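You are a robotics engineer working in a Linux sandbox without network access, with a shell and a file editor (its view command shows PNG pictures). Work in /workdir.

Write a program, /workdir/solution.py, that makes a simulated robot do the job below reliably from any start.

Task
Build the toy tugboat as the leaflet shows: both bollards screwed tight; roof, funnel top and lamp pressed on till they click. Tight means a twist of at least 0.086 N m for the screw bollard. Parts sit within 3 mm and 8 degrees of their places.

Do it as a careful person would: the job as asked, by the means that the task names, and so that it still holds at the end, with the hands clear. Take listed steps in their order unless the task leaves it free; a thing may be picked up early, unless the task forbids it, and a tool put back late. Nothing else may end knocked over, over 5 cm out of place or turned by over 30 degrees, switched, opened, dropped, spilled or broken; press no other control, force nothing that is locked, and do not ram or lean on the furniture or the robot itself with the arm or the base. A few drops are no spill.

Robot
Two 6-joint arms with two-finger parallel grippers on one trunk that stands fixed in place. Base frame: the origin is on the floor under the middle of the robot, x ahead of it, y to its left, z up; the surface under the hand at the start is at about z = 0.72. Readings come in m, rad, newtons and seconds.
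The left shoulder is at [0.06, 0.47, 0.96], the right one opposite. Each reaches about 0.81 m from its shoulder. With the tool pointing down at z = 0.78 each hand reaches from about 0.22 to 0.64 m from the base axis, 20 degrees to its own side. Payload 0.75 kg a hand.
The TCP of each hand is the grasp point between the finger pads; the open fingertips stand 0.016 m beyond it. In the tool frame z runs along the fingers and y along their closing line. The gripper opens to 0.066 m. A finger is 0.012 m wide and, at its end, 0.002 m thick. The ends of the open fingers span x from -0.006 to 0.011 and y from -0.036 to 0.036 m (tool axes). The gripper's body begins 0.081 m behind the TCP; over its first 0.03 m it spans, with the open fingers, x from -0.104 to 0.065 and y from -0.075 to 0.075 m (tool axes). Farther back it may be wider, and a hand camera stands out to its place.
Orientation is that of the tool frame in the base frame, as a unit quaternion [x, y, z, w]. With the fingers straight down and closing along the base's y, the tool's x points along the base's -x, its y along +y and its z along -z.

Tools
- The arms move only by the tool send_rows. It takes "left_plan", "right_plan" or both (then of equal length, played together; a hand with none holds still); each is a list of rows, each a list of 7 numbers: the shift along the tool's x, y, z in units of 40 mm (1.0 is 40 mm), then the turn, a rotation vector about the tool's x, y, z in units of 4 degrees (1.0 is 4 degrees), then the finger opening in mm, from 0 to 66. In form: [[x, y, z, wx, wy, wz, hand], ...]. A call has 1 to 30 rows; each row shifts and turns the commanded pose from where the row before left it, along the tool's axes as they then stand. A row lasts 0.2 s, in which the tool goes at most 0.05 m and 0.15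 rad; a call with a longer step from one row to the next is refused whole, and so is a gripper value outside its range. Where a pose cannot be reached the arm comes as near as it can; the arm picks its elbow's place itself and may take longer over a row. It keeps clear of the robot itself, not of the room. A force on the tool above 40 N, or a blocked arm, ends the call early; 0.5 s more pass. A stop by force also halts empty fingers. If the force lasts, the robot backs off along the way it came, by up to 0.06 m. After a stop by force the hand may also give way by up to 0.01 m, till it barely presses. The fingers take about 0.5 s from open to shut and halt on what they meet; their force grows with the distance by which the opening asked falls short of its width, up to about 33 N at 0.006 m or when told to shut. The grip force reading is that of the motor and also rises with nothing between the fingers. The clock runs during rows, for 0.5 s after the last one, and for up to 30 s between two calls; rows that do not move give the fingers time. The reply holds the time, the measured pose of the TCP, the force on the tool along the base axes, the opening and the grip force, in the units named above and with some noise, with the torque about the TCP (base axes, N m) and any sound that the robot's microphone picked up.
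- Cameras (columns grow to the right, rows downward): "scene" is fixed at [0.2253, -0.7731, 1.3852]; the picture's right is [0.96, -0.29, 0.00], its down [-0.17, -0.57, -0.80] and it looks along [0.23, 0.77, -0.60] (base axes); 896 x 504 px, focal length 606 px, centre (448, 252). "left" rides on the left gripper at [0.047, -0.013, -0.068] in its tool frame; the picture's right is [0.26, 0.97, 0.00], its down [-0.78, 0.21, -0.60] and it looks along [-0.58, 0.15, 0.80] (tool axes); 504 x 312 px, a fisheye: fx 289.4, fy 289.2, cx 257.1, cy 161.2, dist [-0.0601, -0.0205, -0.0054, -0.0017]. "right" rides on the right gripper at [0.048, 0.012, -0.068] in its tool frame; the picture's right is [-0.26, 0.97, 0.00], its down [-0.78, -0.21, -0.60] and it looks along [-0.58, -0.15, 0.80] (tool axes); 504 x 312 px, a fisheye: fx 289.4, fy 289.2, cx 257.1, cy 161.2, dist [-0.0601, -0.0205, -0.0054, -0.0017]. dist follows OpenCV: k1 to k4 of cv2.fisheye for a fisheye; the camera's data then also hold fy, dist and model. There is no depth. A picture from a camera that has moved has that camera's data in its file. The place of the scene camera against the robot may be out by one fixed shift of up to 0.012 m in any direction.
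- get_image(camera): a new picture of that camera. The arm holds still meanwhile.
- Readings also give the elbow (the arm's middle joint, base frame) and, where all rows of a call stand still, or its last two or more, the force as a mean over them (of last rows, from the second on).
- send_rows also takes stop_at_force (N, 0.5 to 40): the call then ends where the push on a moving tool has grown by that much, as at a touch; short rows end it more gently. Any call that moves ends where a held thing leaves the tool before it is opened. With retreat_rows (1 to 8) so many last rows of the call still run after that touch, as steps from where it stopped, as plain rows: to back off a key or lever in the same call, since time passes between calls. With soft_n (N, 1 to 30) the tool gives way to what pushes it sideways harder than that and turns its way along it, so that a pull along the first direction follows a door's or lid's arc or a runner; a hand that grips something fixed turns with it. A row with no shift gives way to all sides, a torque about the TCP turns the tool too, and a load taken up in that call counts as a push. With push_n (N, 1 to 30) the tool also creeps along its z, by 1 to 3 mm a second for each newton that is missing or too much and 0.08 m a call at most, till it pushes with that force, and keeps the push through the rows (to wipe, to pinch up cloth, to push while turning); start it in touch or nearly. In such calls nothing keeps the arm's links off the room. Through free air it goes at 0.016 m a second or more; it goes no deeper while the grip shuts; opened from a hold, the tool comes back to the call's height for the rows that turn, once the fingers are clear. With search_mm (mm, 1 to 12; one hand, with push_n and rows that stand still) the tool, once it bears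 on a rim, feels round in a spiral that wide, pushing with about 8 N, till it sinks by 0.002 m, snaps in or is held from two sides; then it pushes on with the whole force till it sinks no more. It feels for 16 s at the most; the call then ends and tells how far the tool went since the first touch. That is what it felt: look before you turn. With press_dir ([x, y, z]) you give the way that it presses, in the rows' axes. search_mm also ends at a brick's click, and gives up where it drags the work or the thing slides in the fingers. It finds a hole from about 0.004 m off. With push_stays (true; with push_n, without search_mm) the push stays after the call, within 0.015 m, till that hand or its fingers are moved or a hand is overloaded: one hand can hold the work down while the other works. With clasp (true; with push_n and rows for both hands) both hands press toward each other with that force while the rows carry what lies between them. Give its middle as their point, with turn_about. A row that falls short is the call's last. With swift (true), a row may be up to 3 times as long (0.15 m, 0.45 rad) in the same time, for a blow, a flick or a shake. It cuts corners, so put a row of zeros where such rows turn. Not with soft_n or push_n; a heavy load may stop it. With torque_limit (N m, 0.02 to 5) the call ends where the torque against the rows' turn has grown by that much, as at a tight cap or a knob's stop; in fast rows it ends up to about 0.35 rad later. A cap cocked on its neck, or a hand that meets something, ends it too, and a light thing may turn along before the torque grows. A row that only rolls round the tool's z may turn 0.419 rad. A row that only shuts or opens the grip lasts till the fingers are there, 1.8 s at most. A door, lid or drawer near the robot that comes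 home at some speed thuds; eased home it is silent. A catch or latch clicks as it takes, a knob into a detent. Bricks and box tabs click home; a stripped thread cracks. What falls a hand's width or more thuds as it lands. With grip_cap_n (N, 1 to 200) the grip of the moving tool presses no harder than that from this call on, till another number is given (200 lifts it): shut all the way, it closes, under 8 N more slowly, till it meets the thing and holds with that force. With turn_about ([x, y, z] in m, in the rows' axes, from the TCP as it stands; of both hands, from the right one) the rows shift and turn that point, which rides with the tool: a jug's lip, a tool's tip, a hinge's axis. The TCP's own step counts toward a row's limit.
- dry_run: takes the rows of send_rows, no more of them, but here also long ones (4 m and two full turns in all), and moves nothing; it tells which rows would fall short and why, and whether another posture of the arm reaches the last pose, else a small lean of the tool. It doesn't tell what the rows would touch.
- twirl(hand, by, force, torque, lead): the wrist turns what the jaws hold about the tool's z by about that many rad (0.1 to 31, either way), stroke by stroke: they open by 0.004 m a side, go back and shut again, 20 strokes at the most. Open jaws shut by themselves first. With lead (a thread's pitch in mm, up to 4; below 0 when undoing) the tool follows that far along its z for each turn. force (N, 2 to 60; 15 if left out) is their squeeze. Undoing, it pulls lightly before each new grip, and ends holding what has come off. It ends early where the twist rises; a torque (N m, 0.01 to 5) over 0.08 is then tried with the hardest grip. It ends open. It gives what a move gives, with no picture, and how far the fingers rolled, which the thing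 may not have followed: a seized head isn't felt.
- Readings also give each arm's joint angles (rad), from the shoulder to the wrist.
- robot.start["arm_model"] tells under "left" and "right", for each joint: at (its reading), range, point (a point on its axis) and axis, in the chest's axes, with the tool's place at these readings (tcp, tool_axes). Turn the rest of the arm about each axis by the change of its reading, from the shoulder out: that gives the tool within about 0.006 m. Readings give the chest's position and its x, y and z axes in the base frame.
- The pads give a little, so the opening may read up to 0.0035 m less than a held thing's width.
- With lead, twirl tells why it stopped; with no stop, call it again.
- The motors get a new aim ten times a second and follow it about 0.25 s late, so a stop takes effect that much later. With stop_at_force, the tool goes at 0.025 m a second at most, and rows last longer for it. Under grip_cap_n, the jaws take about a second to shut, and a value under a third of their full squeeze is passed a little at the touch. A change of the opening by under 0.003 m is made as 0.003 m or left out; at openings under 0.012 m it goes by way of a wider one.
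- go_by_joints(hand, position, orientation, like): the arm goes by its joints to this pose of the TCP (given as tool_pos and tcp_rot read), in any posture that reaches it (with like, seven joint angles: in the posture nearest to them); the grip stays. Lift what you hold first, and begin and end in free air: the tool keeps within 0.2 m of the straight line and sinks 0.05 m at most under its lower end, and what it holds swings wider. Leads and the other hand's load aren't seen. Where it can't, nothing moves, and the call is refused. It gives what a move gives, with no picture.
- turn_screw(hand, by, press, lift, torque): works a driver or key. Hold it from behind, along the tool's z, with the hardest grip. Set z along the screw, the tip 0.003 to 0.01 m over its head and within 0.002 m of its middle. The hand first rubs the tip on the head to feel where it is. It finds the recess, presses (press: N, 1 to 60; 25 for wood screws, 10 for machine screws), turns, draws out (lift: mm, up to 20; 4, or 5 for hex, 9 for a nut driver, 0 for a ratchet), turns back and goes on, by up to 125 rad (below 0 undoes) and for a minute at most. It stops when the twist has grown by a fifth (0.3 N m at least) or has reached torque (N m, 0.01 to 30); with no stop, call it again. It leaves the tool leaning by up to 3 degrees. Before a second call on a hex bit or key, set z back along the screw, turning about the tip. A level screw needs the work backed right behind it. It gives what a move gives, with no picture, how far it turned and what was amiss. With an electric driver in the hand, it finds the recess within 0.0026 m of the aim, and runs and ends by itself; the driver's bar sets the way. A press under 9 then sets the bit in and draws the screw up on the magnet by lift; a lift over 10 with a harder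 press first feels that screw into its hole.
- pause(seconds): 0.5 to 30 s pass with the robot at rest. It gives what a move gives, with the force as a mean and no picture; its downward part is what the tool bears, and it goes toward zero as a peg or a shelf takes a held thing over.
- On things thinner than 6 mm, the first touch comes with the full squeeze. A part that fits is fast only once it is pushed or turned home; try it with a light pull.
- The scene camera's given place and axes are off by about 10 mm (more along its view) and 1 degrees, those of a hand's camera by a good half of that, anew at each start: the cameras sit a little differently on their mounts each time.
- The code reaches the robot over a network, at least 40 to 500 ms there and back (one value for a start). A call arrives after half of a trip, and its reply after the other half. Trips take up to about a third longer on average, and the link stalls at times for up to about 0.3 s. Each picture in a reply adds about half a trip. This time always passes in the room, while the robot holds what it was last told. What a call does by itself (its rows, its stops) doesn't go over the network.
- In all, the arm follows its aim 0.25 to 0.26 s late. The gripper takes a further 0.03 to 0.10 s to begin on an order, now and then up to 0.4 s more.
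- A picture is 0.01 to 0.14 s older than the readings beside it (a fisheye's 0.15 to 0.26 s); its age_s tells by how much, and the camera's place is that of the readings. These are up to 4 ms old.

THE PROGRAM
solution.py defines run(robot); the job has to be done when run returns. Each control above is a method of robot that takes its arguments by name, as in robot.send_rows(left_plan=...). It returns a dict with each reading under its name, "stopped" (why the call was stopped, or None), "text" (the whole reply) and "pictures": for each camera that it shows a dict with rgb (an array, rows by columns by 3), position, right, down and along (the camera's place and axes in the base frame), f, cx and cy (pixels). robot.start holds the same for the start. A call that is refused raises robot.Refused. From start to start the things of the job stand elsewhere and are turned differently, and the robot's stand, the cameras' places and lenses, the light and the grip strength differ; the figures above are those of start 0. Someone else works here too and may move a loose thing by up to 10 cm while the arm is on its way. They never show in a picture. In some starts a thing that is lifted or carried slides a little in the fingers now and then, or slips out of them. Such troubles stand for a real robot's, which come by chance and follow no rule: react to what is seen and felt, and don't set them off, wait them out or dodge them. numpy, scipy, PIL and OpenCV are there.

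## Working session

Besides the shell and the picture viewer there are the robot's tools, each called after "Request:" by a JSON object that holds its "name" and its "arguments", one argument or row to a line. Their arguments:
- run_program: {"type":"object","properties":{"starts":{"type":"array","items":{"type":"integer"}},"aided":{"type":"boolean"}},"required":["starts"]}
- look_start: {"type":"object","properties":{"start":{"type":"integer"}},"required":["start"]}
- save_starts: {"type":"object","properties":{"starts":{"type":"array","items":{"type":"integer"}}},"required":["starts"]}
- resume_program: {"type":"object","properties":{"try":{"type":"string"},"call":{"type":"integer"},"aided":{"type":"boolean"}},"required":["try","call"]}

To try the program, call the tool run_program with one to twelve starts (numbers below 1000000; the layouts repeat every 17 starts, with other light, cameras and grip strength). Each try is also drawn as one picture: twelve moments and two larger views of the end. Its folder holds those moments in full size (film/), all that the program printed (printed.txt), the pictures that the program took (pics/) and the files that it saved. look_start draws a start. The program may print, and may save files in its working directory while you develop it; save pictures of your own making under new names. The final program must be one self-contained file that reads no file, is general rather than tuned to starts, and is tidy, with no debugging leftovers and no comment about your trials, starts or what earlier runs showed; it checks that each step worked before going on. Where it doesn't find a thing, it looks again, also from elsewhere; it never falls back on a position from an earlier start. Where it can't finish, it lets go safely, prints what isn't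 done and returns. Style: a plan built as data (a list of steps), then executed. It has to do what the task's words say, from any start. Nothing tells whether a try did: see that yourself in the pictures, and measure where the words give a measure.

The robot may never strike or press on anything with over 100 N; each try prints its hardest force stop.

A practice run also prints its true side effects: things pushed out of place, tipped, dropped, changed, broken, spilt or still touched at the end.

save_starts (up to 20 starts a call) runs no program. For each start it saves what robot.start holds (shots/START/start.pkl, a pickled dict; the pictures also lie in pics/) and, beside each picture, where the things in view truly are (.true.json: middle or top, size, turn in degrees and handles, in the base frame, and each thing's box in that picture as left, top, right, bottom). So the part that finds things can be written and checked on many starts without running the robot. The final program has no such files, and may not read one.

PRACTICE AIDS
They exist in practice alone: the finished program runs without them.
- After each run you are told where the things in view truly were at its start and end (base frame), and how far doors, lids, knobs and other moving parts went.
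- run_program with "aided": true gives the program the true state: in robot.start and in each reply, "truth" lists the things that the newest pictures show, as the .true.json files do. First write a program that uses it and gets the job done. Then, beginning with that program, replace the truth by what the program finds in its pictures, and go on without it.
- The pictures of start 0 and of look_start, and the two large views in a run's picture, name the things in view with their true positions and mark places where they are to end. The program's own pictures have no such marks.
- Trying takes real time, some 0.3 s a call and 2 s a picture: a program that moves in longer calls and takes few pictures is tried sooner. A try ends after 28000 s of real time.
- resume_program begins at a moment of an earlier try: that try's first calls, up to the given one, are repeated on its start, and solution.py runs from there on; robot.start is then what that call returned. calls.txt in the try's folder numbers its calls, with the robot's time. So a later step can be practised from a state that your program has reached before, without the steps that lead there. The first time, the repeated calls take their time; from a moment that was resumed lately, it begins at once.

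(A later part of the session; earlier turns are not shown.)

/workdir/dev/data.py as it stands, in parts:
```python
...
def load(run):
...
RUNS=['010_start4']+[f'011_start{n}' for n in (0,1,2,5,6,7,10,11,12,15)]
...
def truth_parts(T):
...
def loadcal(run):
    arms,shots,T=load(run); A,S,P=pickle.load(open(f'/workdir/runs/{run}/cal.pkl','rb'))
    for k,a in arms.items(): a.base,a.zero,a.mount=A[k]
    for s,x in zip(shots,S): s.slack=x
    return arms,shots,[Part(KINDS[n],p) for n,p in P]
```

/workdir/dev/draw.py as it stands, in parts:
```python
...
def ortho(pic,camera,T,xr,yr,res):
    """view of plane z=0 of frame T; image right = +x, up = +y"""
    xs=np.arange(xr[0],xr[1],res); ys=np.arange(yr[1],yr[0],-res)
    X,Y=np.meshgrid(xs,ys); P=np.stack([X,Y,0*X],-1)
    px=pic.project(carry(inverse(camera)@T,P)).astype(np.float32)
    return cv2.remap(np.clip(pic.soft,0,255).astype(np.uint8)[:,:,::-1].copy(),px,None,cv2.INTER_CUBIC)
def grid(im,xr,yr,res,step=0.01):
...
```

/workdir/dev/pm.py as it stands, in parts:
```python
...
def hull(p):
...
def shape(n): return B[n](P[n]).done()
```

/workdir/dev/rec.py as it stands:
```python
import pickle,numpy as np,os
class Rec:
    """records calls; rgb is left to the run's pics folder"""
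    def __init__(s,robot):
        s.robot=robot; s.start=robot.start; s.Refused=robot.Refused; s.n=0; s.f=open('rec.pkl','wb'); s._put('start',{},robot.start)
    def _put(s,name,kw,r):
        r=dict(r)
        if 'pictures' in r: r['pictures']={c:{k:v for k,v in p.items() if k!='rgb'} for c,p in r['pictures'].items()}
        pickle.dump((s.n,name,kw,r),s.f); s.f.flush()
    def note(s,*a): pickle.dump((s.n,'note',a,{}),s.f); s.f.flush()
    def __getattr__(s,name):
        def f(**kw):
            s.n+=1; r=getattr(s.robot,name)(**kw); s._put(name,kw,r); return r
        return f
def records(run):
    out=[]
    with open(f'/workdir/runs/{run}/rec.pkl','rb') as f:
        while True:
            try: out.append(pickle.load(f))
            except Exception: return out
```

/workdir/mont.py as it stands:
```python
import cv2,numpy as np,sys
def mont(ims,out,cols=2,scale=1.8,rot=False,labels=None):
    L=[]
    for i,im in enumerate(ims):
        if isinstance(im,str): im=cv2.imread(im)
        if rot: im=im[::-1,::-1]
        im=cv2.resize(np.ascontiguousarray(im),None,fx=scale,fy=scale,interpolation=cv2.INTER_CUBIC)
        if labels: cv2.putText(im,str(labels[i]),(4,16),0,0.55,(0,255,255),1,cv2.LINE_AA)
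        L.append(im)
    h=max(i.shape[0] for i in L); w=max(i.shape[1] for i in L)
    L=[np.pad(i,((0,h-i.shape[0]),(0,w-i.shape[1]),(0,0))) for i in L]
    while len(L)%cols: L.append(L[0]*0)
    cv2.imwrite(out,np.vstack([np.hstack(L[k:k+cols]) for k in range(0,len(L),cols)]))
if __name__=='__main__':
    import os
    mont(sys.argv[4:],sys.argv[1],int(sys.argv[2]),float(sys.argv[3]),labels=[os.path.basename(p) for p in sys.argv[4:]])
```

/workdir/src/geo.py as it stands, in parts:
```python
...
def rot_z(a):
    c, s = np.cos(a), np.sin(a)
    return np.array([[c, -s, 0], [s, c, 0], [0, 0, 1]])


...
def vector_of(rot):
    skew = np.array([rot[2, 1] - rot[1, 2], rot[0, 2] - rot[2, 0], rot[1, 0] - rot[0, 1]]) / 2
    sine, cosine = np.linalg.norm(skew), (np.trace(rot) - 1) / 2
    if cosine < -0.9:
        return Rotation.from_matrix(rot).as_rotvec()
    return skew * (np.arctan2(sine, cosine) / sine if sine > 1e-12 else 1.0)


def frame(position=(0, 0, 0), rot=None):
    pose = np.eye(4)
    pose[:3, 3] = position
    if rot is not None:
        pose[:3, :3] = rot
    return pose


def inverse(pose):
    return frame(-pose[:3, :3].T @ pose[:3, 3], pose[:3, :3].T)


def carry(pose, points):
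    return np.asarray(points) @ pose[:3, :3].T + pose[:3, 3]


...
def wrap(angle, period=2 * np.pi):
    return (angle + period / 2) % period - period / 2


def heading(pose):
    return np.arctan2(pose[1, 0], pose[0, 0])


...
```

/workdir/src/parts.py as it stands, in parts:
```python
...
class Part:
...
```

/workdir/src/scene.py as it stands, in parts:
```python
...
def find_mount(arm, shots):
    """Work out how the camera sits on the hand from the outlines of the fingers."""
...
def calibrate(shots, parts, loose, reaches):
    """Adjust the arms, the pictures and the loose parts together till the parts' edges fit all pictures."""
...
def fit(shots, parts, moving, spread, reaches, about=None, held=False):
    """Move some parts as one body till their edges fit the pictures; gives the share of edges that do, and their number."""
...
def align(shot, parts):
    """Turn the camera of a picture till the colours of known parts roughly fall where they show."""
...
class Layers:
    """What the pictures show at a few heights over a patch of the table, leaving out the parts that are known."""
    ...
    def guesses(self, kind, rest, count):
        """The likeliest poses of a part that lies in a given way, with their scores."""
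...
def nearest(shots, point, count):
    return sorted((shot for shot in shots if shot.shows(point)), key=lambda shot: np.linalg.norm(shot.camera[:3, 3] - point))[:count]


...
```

View /workdir/v/a.png

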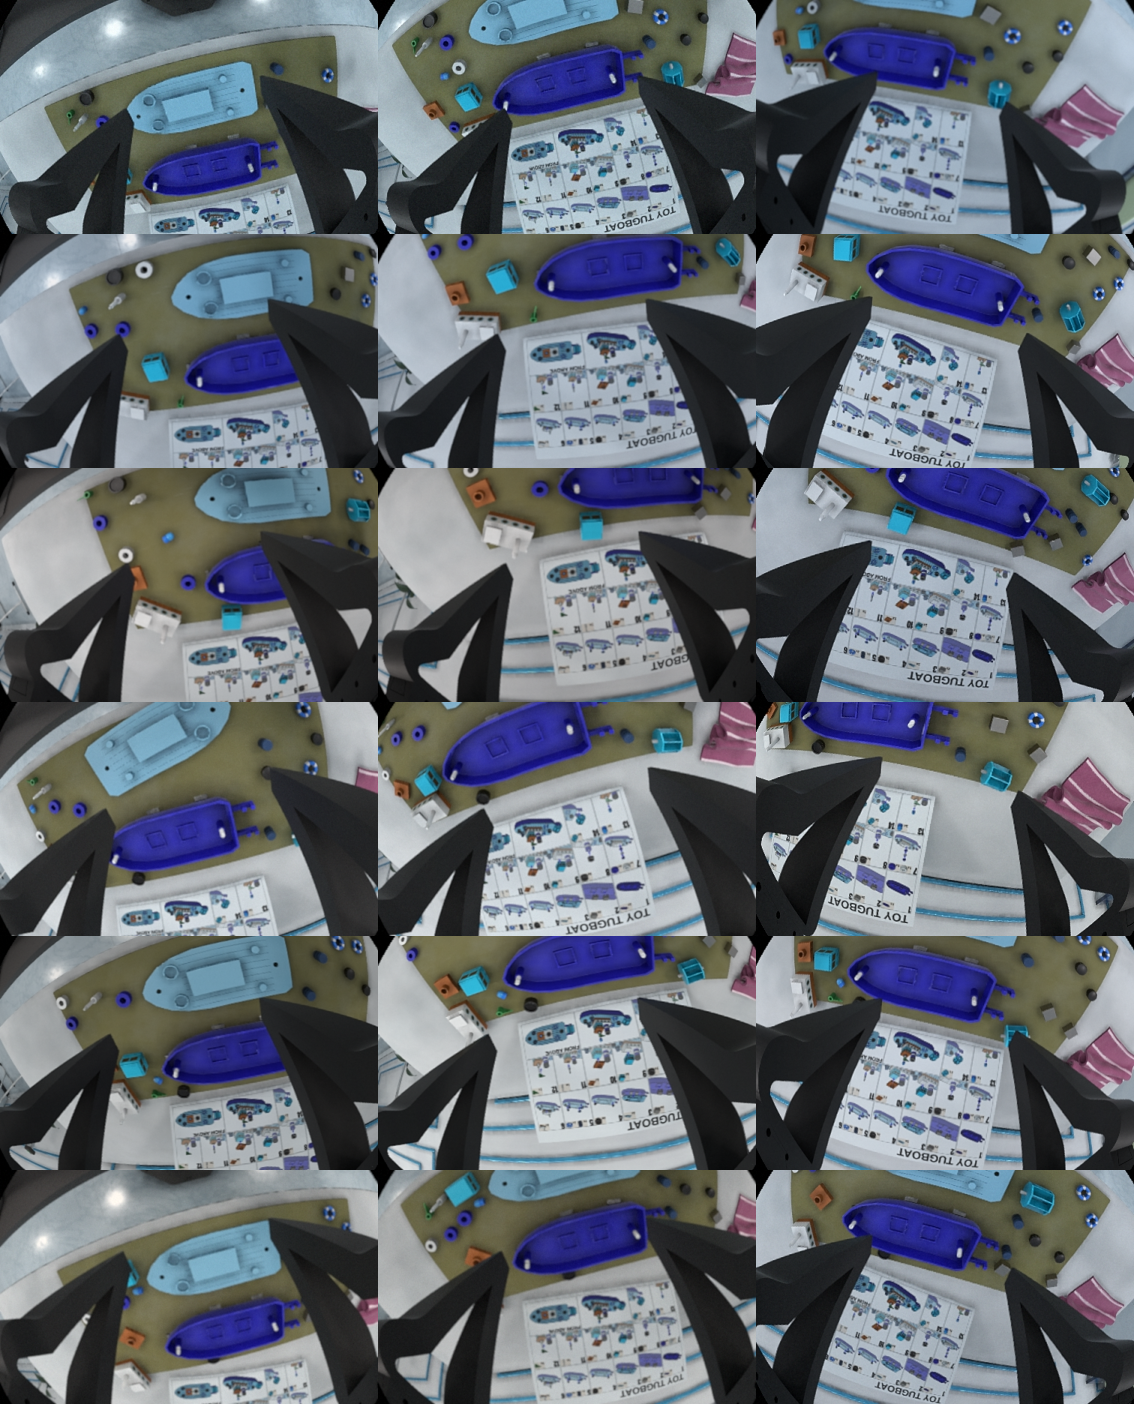

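```bash
cd /workdir; cat > dev/t21.py <<'EOF'
from data import *
for run in RUNS:
    arms,shots,T=load(run); t=time.time()
    dk=[p for p in truth_parts(T) if p.kind is DECK_PLATE][0]
    parts=[]; out=''
    for a in arms.values():
        S=[s for s in shots if s.arm is a]
        find_mount(a,S[:4])
        if not parts:
            Y=Layers(S[:4],[],(0.1,-0.4),(0.75,0.4),0.004,BOARD_TOP)
            for k in (HULL,DECK_PLATE):
                sc,pose=Y.guesses(k,0,1)[0]; parts.append(Part(k,pose)); out+=f'{sc:.2f} {pose[:2,3]/MM} {np.degrees(heading(pose)):.0f} '
        for s in S[:4]: align(s,parts)
        q=calibrate(S[:4],parts,parts,(20,14,10,7,5,3)); out+=str(q)
        Q=[]
        for k in range(4,len(S)):
            align(S[k],parts); Q.append(np.degrees(np.linalg.norm(vector_of(S[k].slack[:3,:3]))))
            q=calibrate(S[2:k+1],parts,[],(10,5))
        q=calibrate(S,parts,parts,(5,3)); out+=f'\n      {np.array(Q).round(1)} {q}\n      '
    print(run[4:],out,(parts[1].pose[:2,3]-dk.pose[:2,3])/MM,np.degrees(wrap(heading(parts[1].pose)-heading(dk.pose))).round(1),(parts[0].pose[:2,3]-parts[1].pose[:2,3])/MM,round(time.time()-t))
EOF
cd dev; python3 t21.py
```

```text
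start4 0.93 [568.19  25.62] 100 0.78 [412.  36.] -90 [0.34 0.46 0.59 0.23]
      [1.6 0.8 1.9 1.8 0.6 4.5 1.9 4.6] [0.34 0.43 0.59 0.21 0.41 0.39 0.3  0.27 0.59 0.   0.22 0.33]
      [0.52 0.62 0.69 0.45]
      [2.1 1.1 1.4 0.8 3.1 0.  2.8 4.2] [0.54 0.62 0.66 0.46 0.6  0.57 0.58 0.57 0.76 0.   0.37 0.08]
       [-5.67 -2.92] -0.3 [154.93  12.47] 7
start0 0.80 [584.19 -78.38] 100 0.67 [428. -80.] -90 [0.47 0.67 0.62 0.5 ]
      [2.1 2.1 0.8 3.7 1.7 1.3 1.1 0.8] [0.48 0.68 0.67 0.5  0.66 0.47 0.51 0.46 0.5  0.39 0.39 0.65]
      [0.42 0.47 0.5  0.3 ]
      [0.8 0.8 1.9 0.  3.1 0.  3.8 1.8] [0.45 0.46 0.52 0.29 0.54 0.34 0.47 0.45 0.62 0.   0.23 0.39]
       [1.21 0.27] -0.0 [154.15  19.13] 7
start1 0.96 [512.19  45.62] 100 0.64 [352.  52.] -90 [0.37 0.32 0.38 0.12]
      [0.8 1.7 0.8 8.9 0.8 0.  0.8 1.3] [0.44 0.33 0.41 0.18 0.4  0.37 0.43 0.21 0.29 0.   0.5  0.29]
      [0.51 0.6  0.53 0.34]
      [1.7 1.8 0.6 2.9 4.1 0.  4.  3.5] [0.53 0.64 0.57 0.37 0.5  0.44 0.57 0.53 0.31 0.5  0.46 0.47]
       [-3.59 -3.77] -0.6 [154.66  11.54] 6
start2 0.93 [462.09 109.87] 95 0.63 [308.  84.] -95 [0.47 0.19 0.17 0.12]
      [1.4 0.8 0.6 5.2 3.1 0.  0.6 1. ] [0.47 0.2  0.21 0.15 0.44 0.36 0.41 0.23 0.38 0.   0.7  0.34]
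      [0.59 0.42 0.39 0.29]
      [0.8 1.3 6.  0.8 6.6 4.3 2.4 5.2] [0.6  0.46 0.43 0.34 0.41 0.63 0.41 0.35 0.33 0.37 0.5  0.49]
       [-4.54 -1.69] 0.1 [154.63  13.47] 7
start5 0.93 [ 476.19 -134.38] 100 0.84 [ 320. -124.] -90 [0.58 0.45 0.48 0.25]
      [1.  1.6 1.  3.8 1.6 1.4 0.  2.7] [0.59 0.47 0.51 0.25 0.45 0.54 0.42 0.34 0.23 0.28 0.45 0.43]
      [0.55 0.31 0.32 0.23]
      [0.  0.8 0.8 2.1 3.1 0.  0.6 1.9] [0.56 0.34 0.34 0.2  0.57 0.47 0.51 0.44 0.66 0.   0.5  0.34]
       [-3.2  -0.67] -0.1 [154.29  19.07] 6
start6 1.02 [497.91  74.13] -85 0.71 [336.  84.] -85 [0.71 0.74 0.76 0.71]
      [1.7 0.8 1.6 0.8 1.7 0.  0.6 1.3] [0.71 0.73 0.75 0.72 0.82 0.7  0.78 0.68 0.54 0.   0.7  0.78]
      [0.66 0.74 0.74 0.64]
      [0.8 0.6 0.6 0.8 9.6 1.3 0.6 0. ] [0.66 0.74 0.74 0.67 0.74 0.59 0.72 0.64 0.86 0.54 0.64 0.51]
       [-4.14 -2.13] -0.1 [154.64 -13.52] 6
start7 0.95 [ 474.32 -162.8 ] 105 0.79 [ 288. -104.] 100 [0.43 0.3  0.29 0.14]
      [ 3.9  1.9  7.5  6.  10.6  8.   2.4  4.6] [0.45 0.2  0.22 0.13 0.21 0.36 0.2  0.16 0.02 0.12 0.29 0.21]
      [0.55 0.31 0.31 0.22]
      [1.3 3.1 1.9 0.8 8.8 9.2 0.6 0.6] [0.55 0.36 0.34 0.19 0.47 0.57 0.54 0.3  0.9  0.05 0.82 0.7 ]
       [-1.18 -7.35] 0.2 [184.45 -18.14] 6
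start10 1.15 [480.    -9.95] -90 0.76 [320.   0.] -90 [0.68 0.7  0.71 0.68]
      [2.1 1.3 1.3 1.4 0.8 0.  2.  0.8] [0.7  0.7  0.7  0.71 0.8  0.69 0.79 0.74 0.63 0.   0.62 0.77]
      [0.69 0.72 0.76 0.65]
      [0.8 1.  0.  0.6 2.5 1.4 0.8 1.7] [0.72 0.73 0.77 0.66 0.79 0.65 0.68 0.74 0.79 0.58 0.73 0.5 ]
       [-4.38 -4.39] -0.6 [154.62 -14.74] 7
start11 0.94 [ 522.32 -102.8 ] 105 0.78 [364. -96.] -85 [0.4  0.47 0.47 0.22]
      [1.  0.8 2.9 5.5 5.5 0.  0.6 4.5] [0.39 0.48 0.47 0.26 0.37 0.44 0.16 0.12 0.   0.12 0.17 0.46]
      [0.49 0.45 0.56 0.19]
      [0.8 1.3 0.8 1.4 1.3 0.  0.8 1.8] [0.47 0.51 0.61 0.23 0.49 0.41 0.44 0.45 0.82 0.   0.31 0.31]
       [-2.5 -1.2] -0.3 [154.36  18.32] 6
start12 0.82 [590.32 -38.8 ] 105 0.70 [432. -40.] -85 [0.32 0.41 0.51 0.26]
      [2.  3.3 1.6 0.8 1.9 1.3 1.8 1.7] [0.35 0.44 0.51 0.29 0.4  0.34 0.3  0.28 0.28 0.31 0.55 0.44]
      [0.39 0.52 0.58 0.24]
      [0.6 1.9 0.6 1.1 3.  0.  2.1 4.8] [0.44 0.55 0.57 0.28 0.5  0.41 0.42 0.43 0.9  0.   0.35 0.2 ]
       [ 2.  -1.9] -0.2 [155.31  -9.75] 6
start15 0.99 [460.19   1.62] 100 0.73 [308.   0.] -90 [0.5  0.4  0.37 0.25]
      [1.6 0.6 0.  6.8 1.4 0.6 0.6 5.4] [0.55 0.41 0.39 0.27 0.49 0.4  0.51 0.38 0.27 0.42 0.53 0.08]
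      [0.58 0.36 0.41 0.16]
      [3.5 2.1 2.5 0.8 2.8 4.7 3.5 1.9] [0.55 0.38 0.42 0.22 0.42 0.35 0.48 0.48 0.94 0.14 0.32 0.57]
       [-5.93 -3.86] -0.0 [154.79  23.99] 6
```

```bash
cd /workdir; cat > dev/t21.py <<'EOF'
from data import *
ROUGH=np.array([30*MM,30*MM,10*MM,0.04,0.04,0.3])
def spun(pose,middle,turn):
    m=frame(carry(pose,middle)); return m@frame(rot=rot_z(turn))@inverse(m)@pose
for run in RUNS:
    arms,shots,T=load(run); t=time.time()
    dk=[p for p in truth_parts(T) if p.kind is DECK_PLATE][0]
    parts=[]; out=''
    for a in arms.values():
        S=[s for s in shots if s.arm is a]
        find_mount(a,S[:4])
        if not parts:
            Y=Layers(S[:4],[],(0.1,-0.4),(0.75,0.4),0.004,BOARD_TOP)
            for k in (HULL,DECK_PLATE):
                sc,pose=Y.guesses(k,0,1)[0]; V=[]
                for turn in (0,np.pi):
                    R=[]
                    for s in S[:4]:
                        p=Part(k,spun(pose,k.shape.middle*0,turn)); q,n=fit([s],[p],[p],ROUGH,(20,14,10,6,3,2)); R.append((q*n,q,p.pose))
                    V.append((sum(r[0] for r in R),R))
                V.sort(key=lambda v:-v[0]); R=V[0][1]; pose=max(R,key=lambda r:r[0])[2]
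                pose=frame((*pose[:2,3],BOARD_TOP),rot_z(heading(pose)))
                parts.append(Part(k,pose)); out+=f'{V[0][0]:.0f}/{V[1][0]:.0f} {np.array([r[1] for r in R])} {np.degrees(heading(pose)):.0f} '
        for s in S[:4]: align(s,parts)
        q=calibrate(S[:4],parts,parts,(20,14,10,7,5,3)); out+=str(q)
        Q=[]
        for k in range(4,len(S)):
            align(S[k],parts); Q.append(np.degrees(np.linalg.norm(vector_of(S[k].slack[:3,:3]))))
            q=calibrate(S[2:k+1],parts,[],(10,5))
        q=calibrate(S,parts,parts,(5,3)); out+=f'\n      {np.array(Q).round(1)} {q}\n      '
    print(run[4:],out,(parts[1].pose[:2,3]-dk.pose[:2,3])/MM,np.degrees(wrap(heading(parts[1].pose)-heading(dk.pose))).round(1),(parts[0].pose[:2,3]-parts[1].pose[:2,3])/MM,round(time.time()-t))
EOF
cd dev; python3 t21.py
```

```text
start4 1609/547 [0.74 0.66 0.61 0.71] -91 1497/643 [0.7  0.82 0.85 0.92] -90 [0.68 0.71 0.76 0.7 ]
      [0.8 0.6 1.3 0.6 2.9 0.  1.  0.8] [0.68 0.7  0.76 0.73 0.78 0.68 0.73 0.7  0.78 0.   0.7  0.77]
      [0.68 0.72 0.75 0.73]
      [0.8 1.6 0.8 1.1 2.7 0.  0.6 1.3] [0.69 0.73 0.73 0.72 0.81 0.67 0.73 0.75 0.8  0.   0.62 0.55]
       [-1.85 -0.03] 0.1 [154.91 -12.71] 7
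start0 1833/1022 [0.71 0.73 0.64 0.69] -92 1790/873 [0.7  0.76 0.77 0.94] -90 [0.68 0.71 0.71 0.74]
      [1.3 0.6 1.9 1.8 1.7 1.3 1.4 1.1] [0.67 0.71 0.7  0.74 0.82 0.68 0.73 0.71 0.74 0.72 0.67 0.78]
      [0.61 0.63 0.66 0.57]
      [0.  0.8 1.3 0.8 0.6 0.6 1.7 1.3] [0.58 0.61 0.64 0.59 0.74 0.53 0.59 0.63 0.65 0.75 0.48 0.6 ]
       [3.97 1.39] 0.1 [154.74 -12.84] 8
start1 2062/527 [0.66 0.59 0.61 0.61] -91 989/443 [0.73 0.91 0.95 0.  ] -90 [0.66 0.65 0.7  0.58]
      [0.  0.6 1.8 2.1 1.4 0.  1.4 0.6] [0.66 0.65 0.7  0.59 0.7  0.67 0.75 0.61 0.57 0.   0.6  0.73]
      [0.71 0.75 0.72 0.68]
      [1.4 0.6 0.8 0.6 0.8 0.  1.4 0.8] [0.71 0.77 0.75 0.7  0.7  0.63 0.73 0.69 0.45 0.5  0.6  0.69]
       [-0.3 -1.9] -0.2 [154.69 -13.78] 8
start2 1392/680 [0.53 0.5  0.56 0.43] -93 521/279 [0.9  0.86 0.83 0.  ] -91 [0.74 0.52 0.55 0.49]
      [0.6 1.6 2.4 1.4 1.9 0.  0.8 0.8] [0.75 0.53 0.53 0.54 0.73 0.65 0.77 0.6  0.59 0.   0.73 0.7 ]
      [0.77 0.71 0.72 0.71]
      [0.6 0.8 1.  0.8 2.1 1.3 1.8 1. ] [0.76 0.72 0.71 0.72 0.61 0.79 0.64 0.7  0.54 0.7  0.73 0.59]
       [-3.21  1.33] 0.4 [154.92 -12.14] 8
start5 2008/787 [0.54 0.58 0.6  0.62] -92 1277/541 [0.94 0.9  0.94 0.83] -91 [0.7  0.68 0.69 0.62]
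      [0.8 1.  1.4 0.8 0.8 0.6 0.8 1. ] [0.71 0.68 0.72 0.61 0.68 0.76 0.64 0.63 0.54 0.68 0.73 0.77]
      [0.7  0.58 0.57 0.44]
      [0.  1.4 0.8 0.8 1.  0.  0.6 1.1] [0.71 0.58 0.58 0.39 0.75 0.67 0.67 0.64 0.6  0.   0.51 0.68]
       [ 0.1  -1.29] 0.1 [154.51 -13.23] 8
start6 1779/514 [0.28 0.68 0.72 0.75] -88 946/424 [0.77 0.95 0.91 0.  ] -87 [0.72 0.73 0.76 0.71]
      [1.  1.3 1.3 0.6 1.7 0.  0.6 0.8] [0.71 0.73 0.75 0.72 0.81 0.7  0.78 0.68 0.54 0.   0.71 0.78]
      [0.66 0.73 0.74 0.63]
      [0.8 0.6 0.6 0.8 9.9 1.6 1.4 0. ] [0.65 0.74 0.75 0.66 0.74 0.59 0.72 0.63 0.86 0.55 0.63 0.51]
       [-4.41 -2.24] -0.2 [154.64 -13.58] 8
start7 1135/603 [0.41 0.34 0.27 0.39] -86 813/364 [0.96 0.94 0.94 0.75] 102 [0.68 0.57 0.6  0.55]
      [1.3 0.8 1.  1.4 2.6 0.6 1.4 0.8] [0.69 0.57 0.59 0.6  0.68 0.74 0.75 0.73 0.19 0.72 0.73 0.66]
      [0.75 0.66 0.56 0.6 ]
      [0.8 0.8 0.8 1.  2.8 5.3 0.6 0.6] [0.75 0.68 0.59 0.61 0.73 0.73 0.72 0.59 0.85 0.39 0.82 0.73]
       [ 1.7  -3.91] 0.3 [185.34 -47.05] 8
start10 1661/673 [0.3  0.29 0.67 0.74] -89 908/338 [0.82 0.92 0.92 0.  ] -88 [0.69 0.7  0.73 0.7 ]
      [1.7 1.1 1.3 1.4 0.8 0.  2.  0.6] [0.7  0.7  0.71 0.72 0.79 0.69 0.79 0.74 0.63 0.   0.62 0.77]
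      [0.69 0.72 0.76 0.66]
      [0.8 1.  0.  0.8 2.5 1.4 0.8 1.7] [0.72 0.73 0.78 0.66 0.79 0.65 0.69 0.73 0.79 0.55 0.73 0.51]
       [-4.47 -4.51] -0.6 [154.62 -14.77] 9
start11 2359/697 [0.68 0.65 0.59 0.71] -88 1562/699 [0.78 0.89 0.86 0.96] -87 [0.69 0.73 0.71 0.71]
      [0.6 0.6 0.  0.8 0.  1.7 1.6 1.6] [0.68 0.72 0.7  0.7  0.68 0.82 0.65 0.64 0.71 0.84 0.72 0.77]
      [0.57 0.64 0.75 0.55]
      [0.  0.8 0.8 0.  0.6 0.  0.6 0.6] [0.55 0.66 0.71 0.54 0.71 0.56 0.61 0.65 0.79 0.   0.57 0.65]
       [ 2.34 -1.54] -0.1 [154.57 -13.71] 8
start12 1519/500 [0.61 0.6  0.17 0.58] -89 1390/657 [0.68 0.72 0.72 0.88] -89 [0.58 0.61 0.61 0.6 ]
      [1.4 1.  2.1 0.6 0.6 1.4 0.  0.6] [0.58 0.6  0.61 0.6  0.69 0.58 0.63 0.72 0.58 0.67 0.75 0.7 ]
      [0.68 0.71 0.75 0.66]
      [0.6 1.3 1.8 1.8 1.4 1.3 0.6 0.8] [0.68 0.71 0.75 0.7  0.76 0.6  0.69 0.74 0.78 0.5  0.66 0.55]
       [ 7.36 -1.07] 0.2 [154.87 -12.56] 8
start15 2191/593 [0.62 0.63 0.62 0.7 ] -90 716/326 [0.96 0.93 0.91 0.  ] -88 [0.7  0.63 0.64 0.62]
      [0.  0.6 0.  0.  1.3 0.6 0.6 2.1] [0.73 0.64 0.64 0.65 0.7  0.65 0.78 0.71 0.58 0.71 0.75 0.45]
      [0.76 0.71 0.73 0.67]
      [0.6 0.  1.4 1.3 2.4 1.3 0.6 1.4] [0.8  0.72 0.73 0.68 0.73 0.6  0.73 0.74 0.92 0.39 0.61 0.55]
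       [-3.54  3.3 ] 0.4 [154.91 -12.24] 8
```

```bash
cd /workdir/dev; cat > t22.py <<'EOF'
from data import *
from draw import ortho,grid
arms,shots,P=loadcal('011_start0'); hull=P[0]
ims=[]
for i,z in ((4,0),(5,0),(7,0),(17,0.0),(19,0.0),(0,0.02)):
    s=shots[i]; xr,yr=(-0.19,0.18),(-0.1,0.1)
    ims.append(grid(ortho(s.picture,s.camera,hull.pose@frame((0,0,z)),xr,yr,0.0005),xr,yr,0.0005,0.02))
mont(ims,'/workdir/v/a.png',2,1)
ims=[]
for run in ('011_start0','011_start2','011_start6'):
  arms,shots,P=loadcal(run)
  for p in P:
    if p.kind in (LIFE_RING,BOLLARD):
        s=nearest(shots,p.middle,1)[0]; ims.append(ortho(s.picture,s.camera,frame(p.middle),(-0.025,0.025),(-0.025,0.025),0.0002))
mont(ims,'/workdir/v/b.png',4,1)
EOF
python3 t22.py
```

```text
(no output)
```

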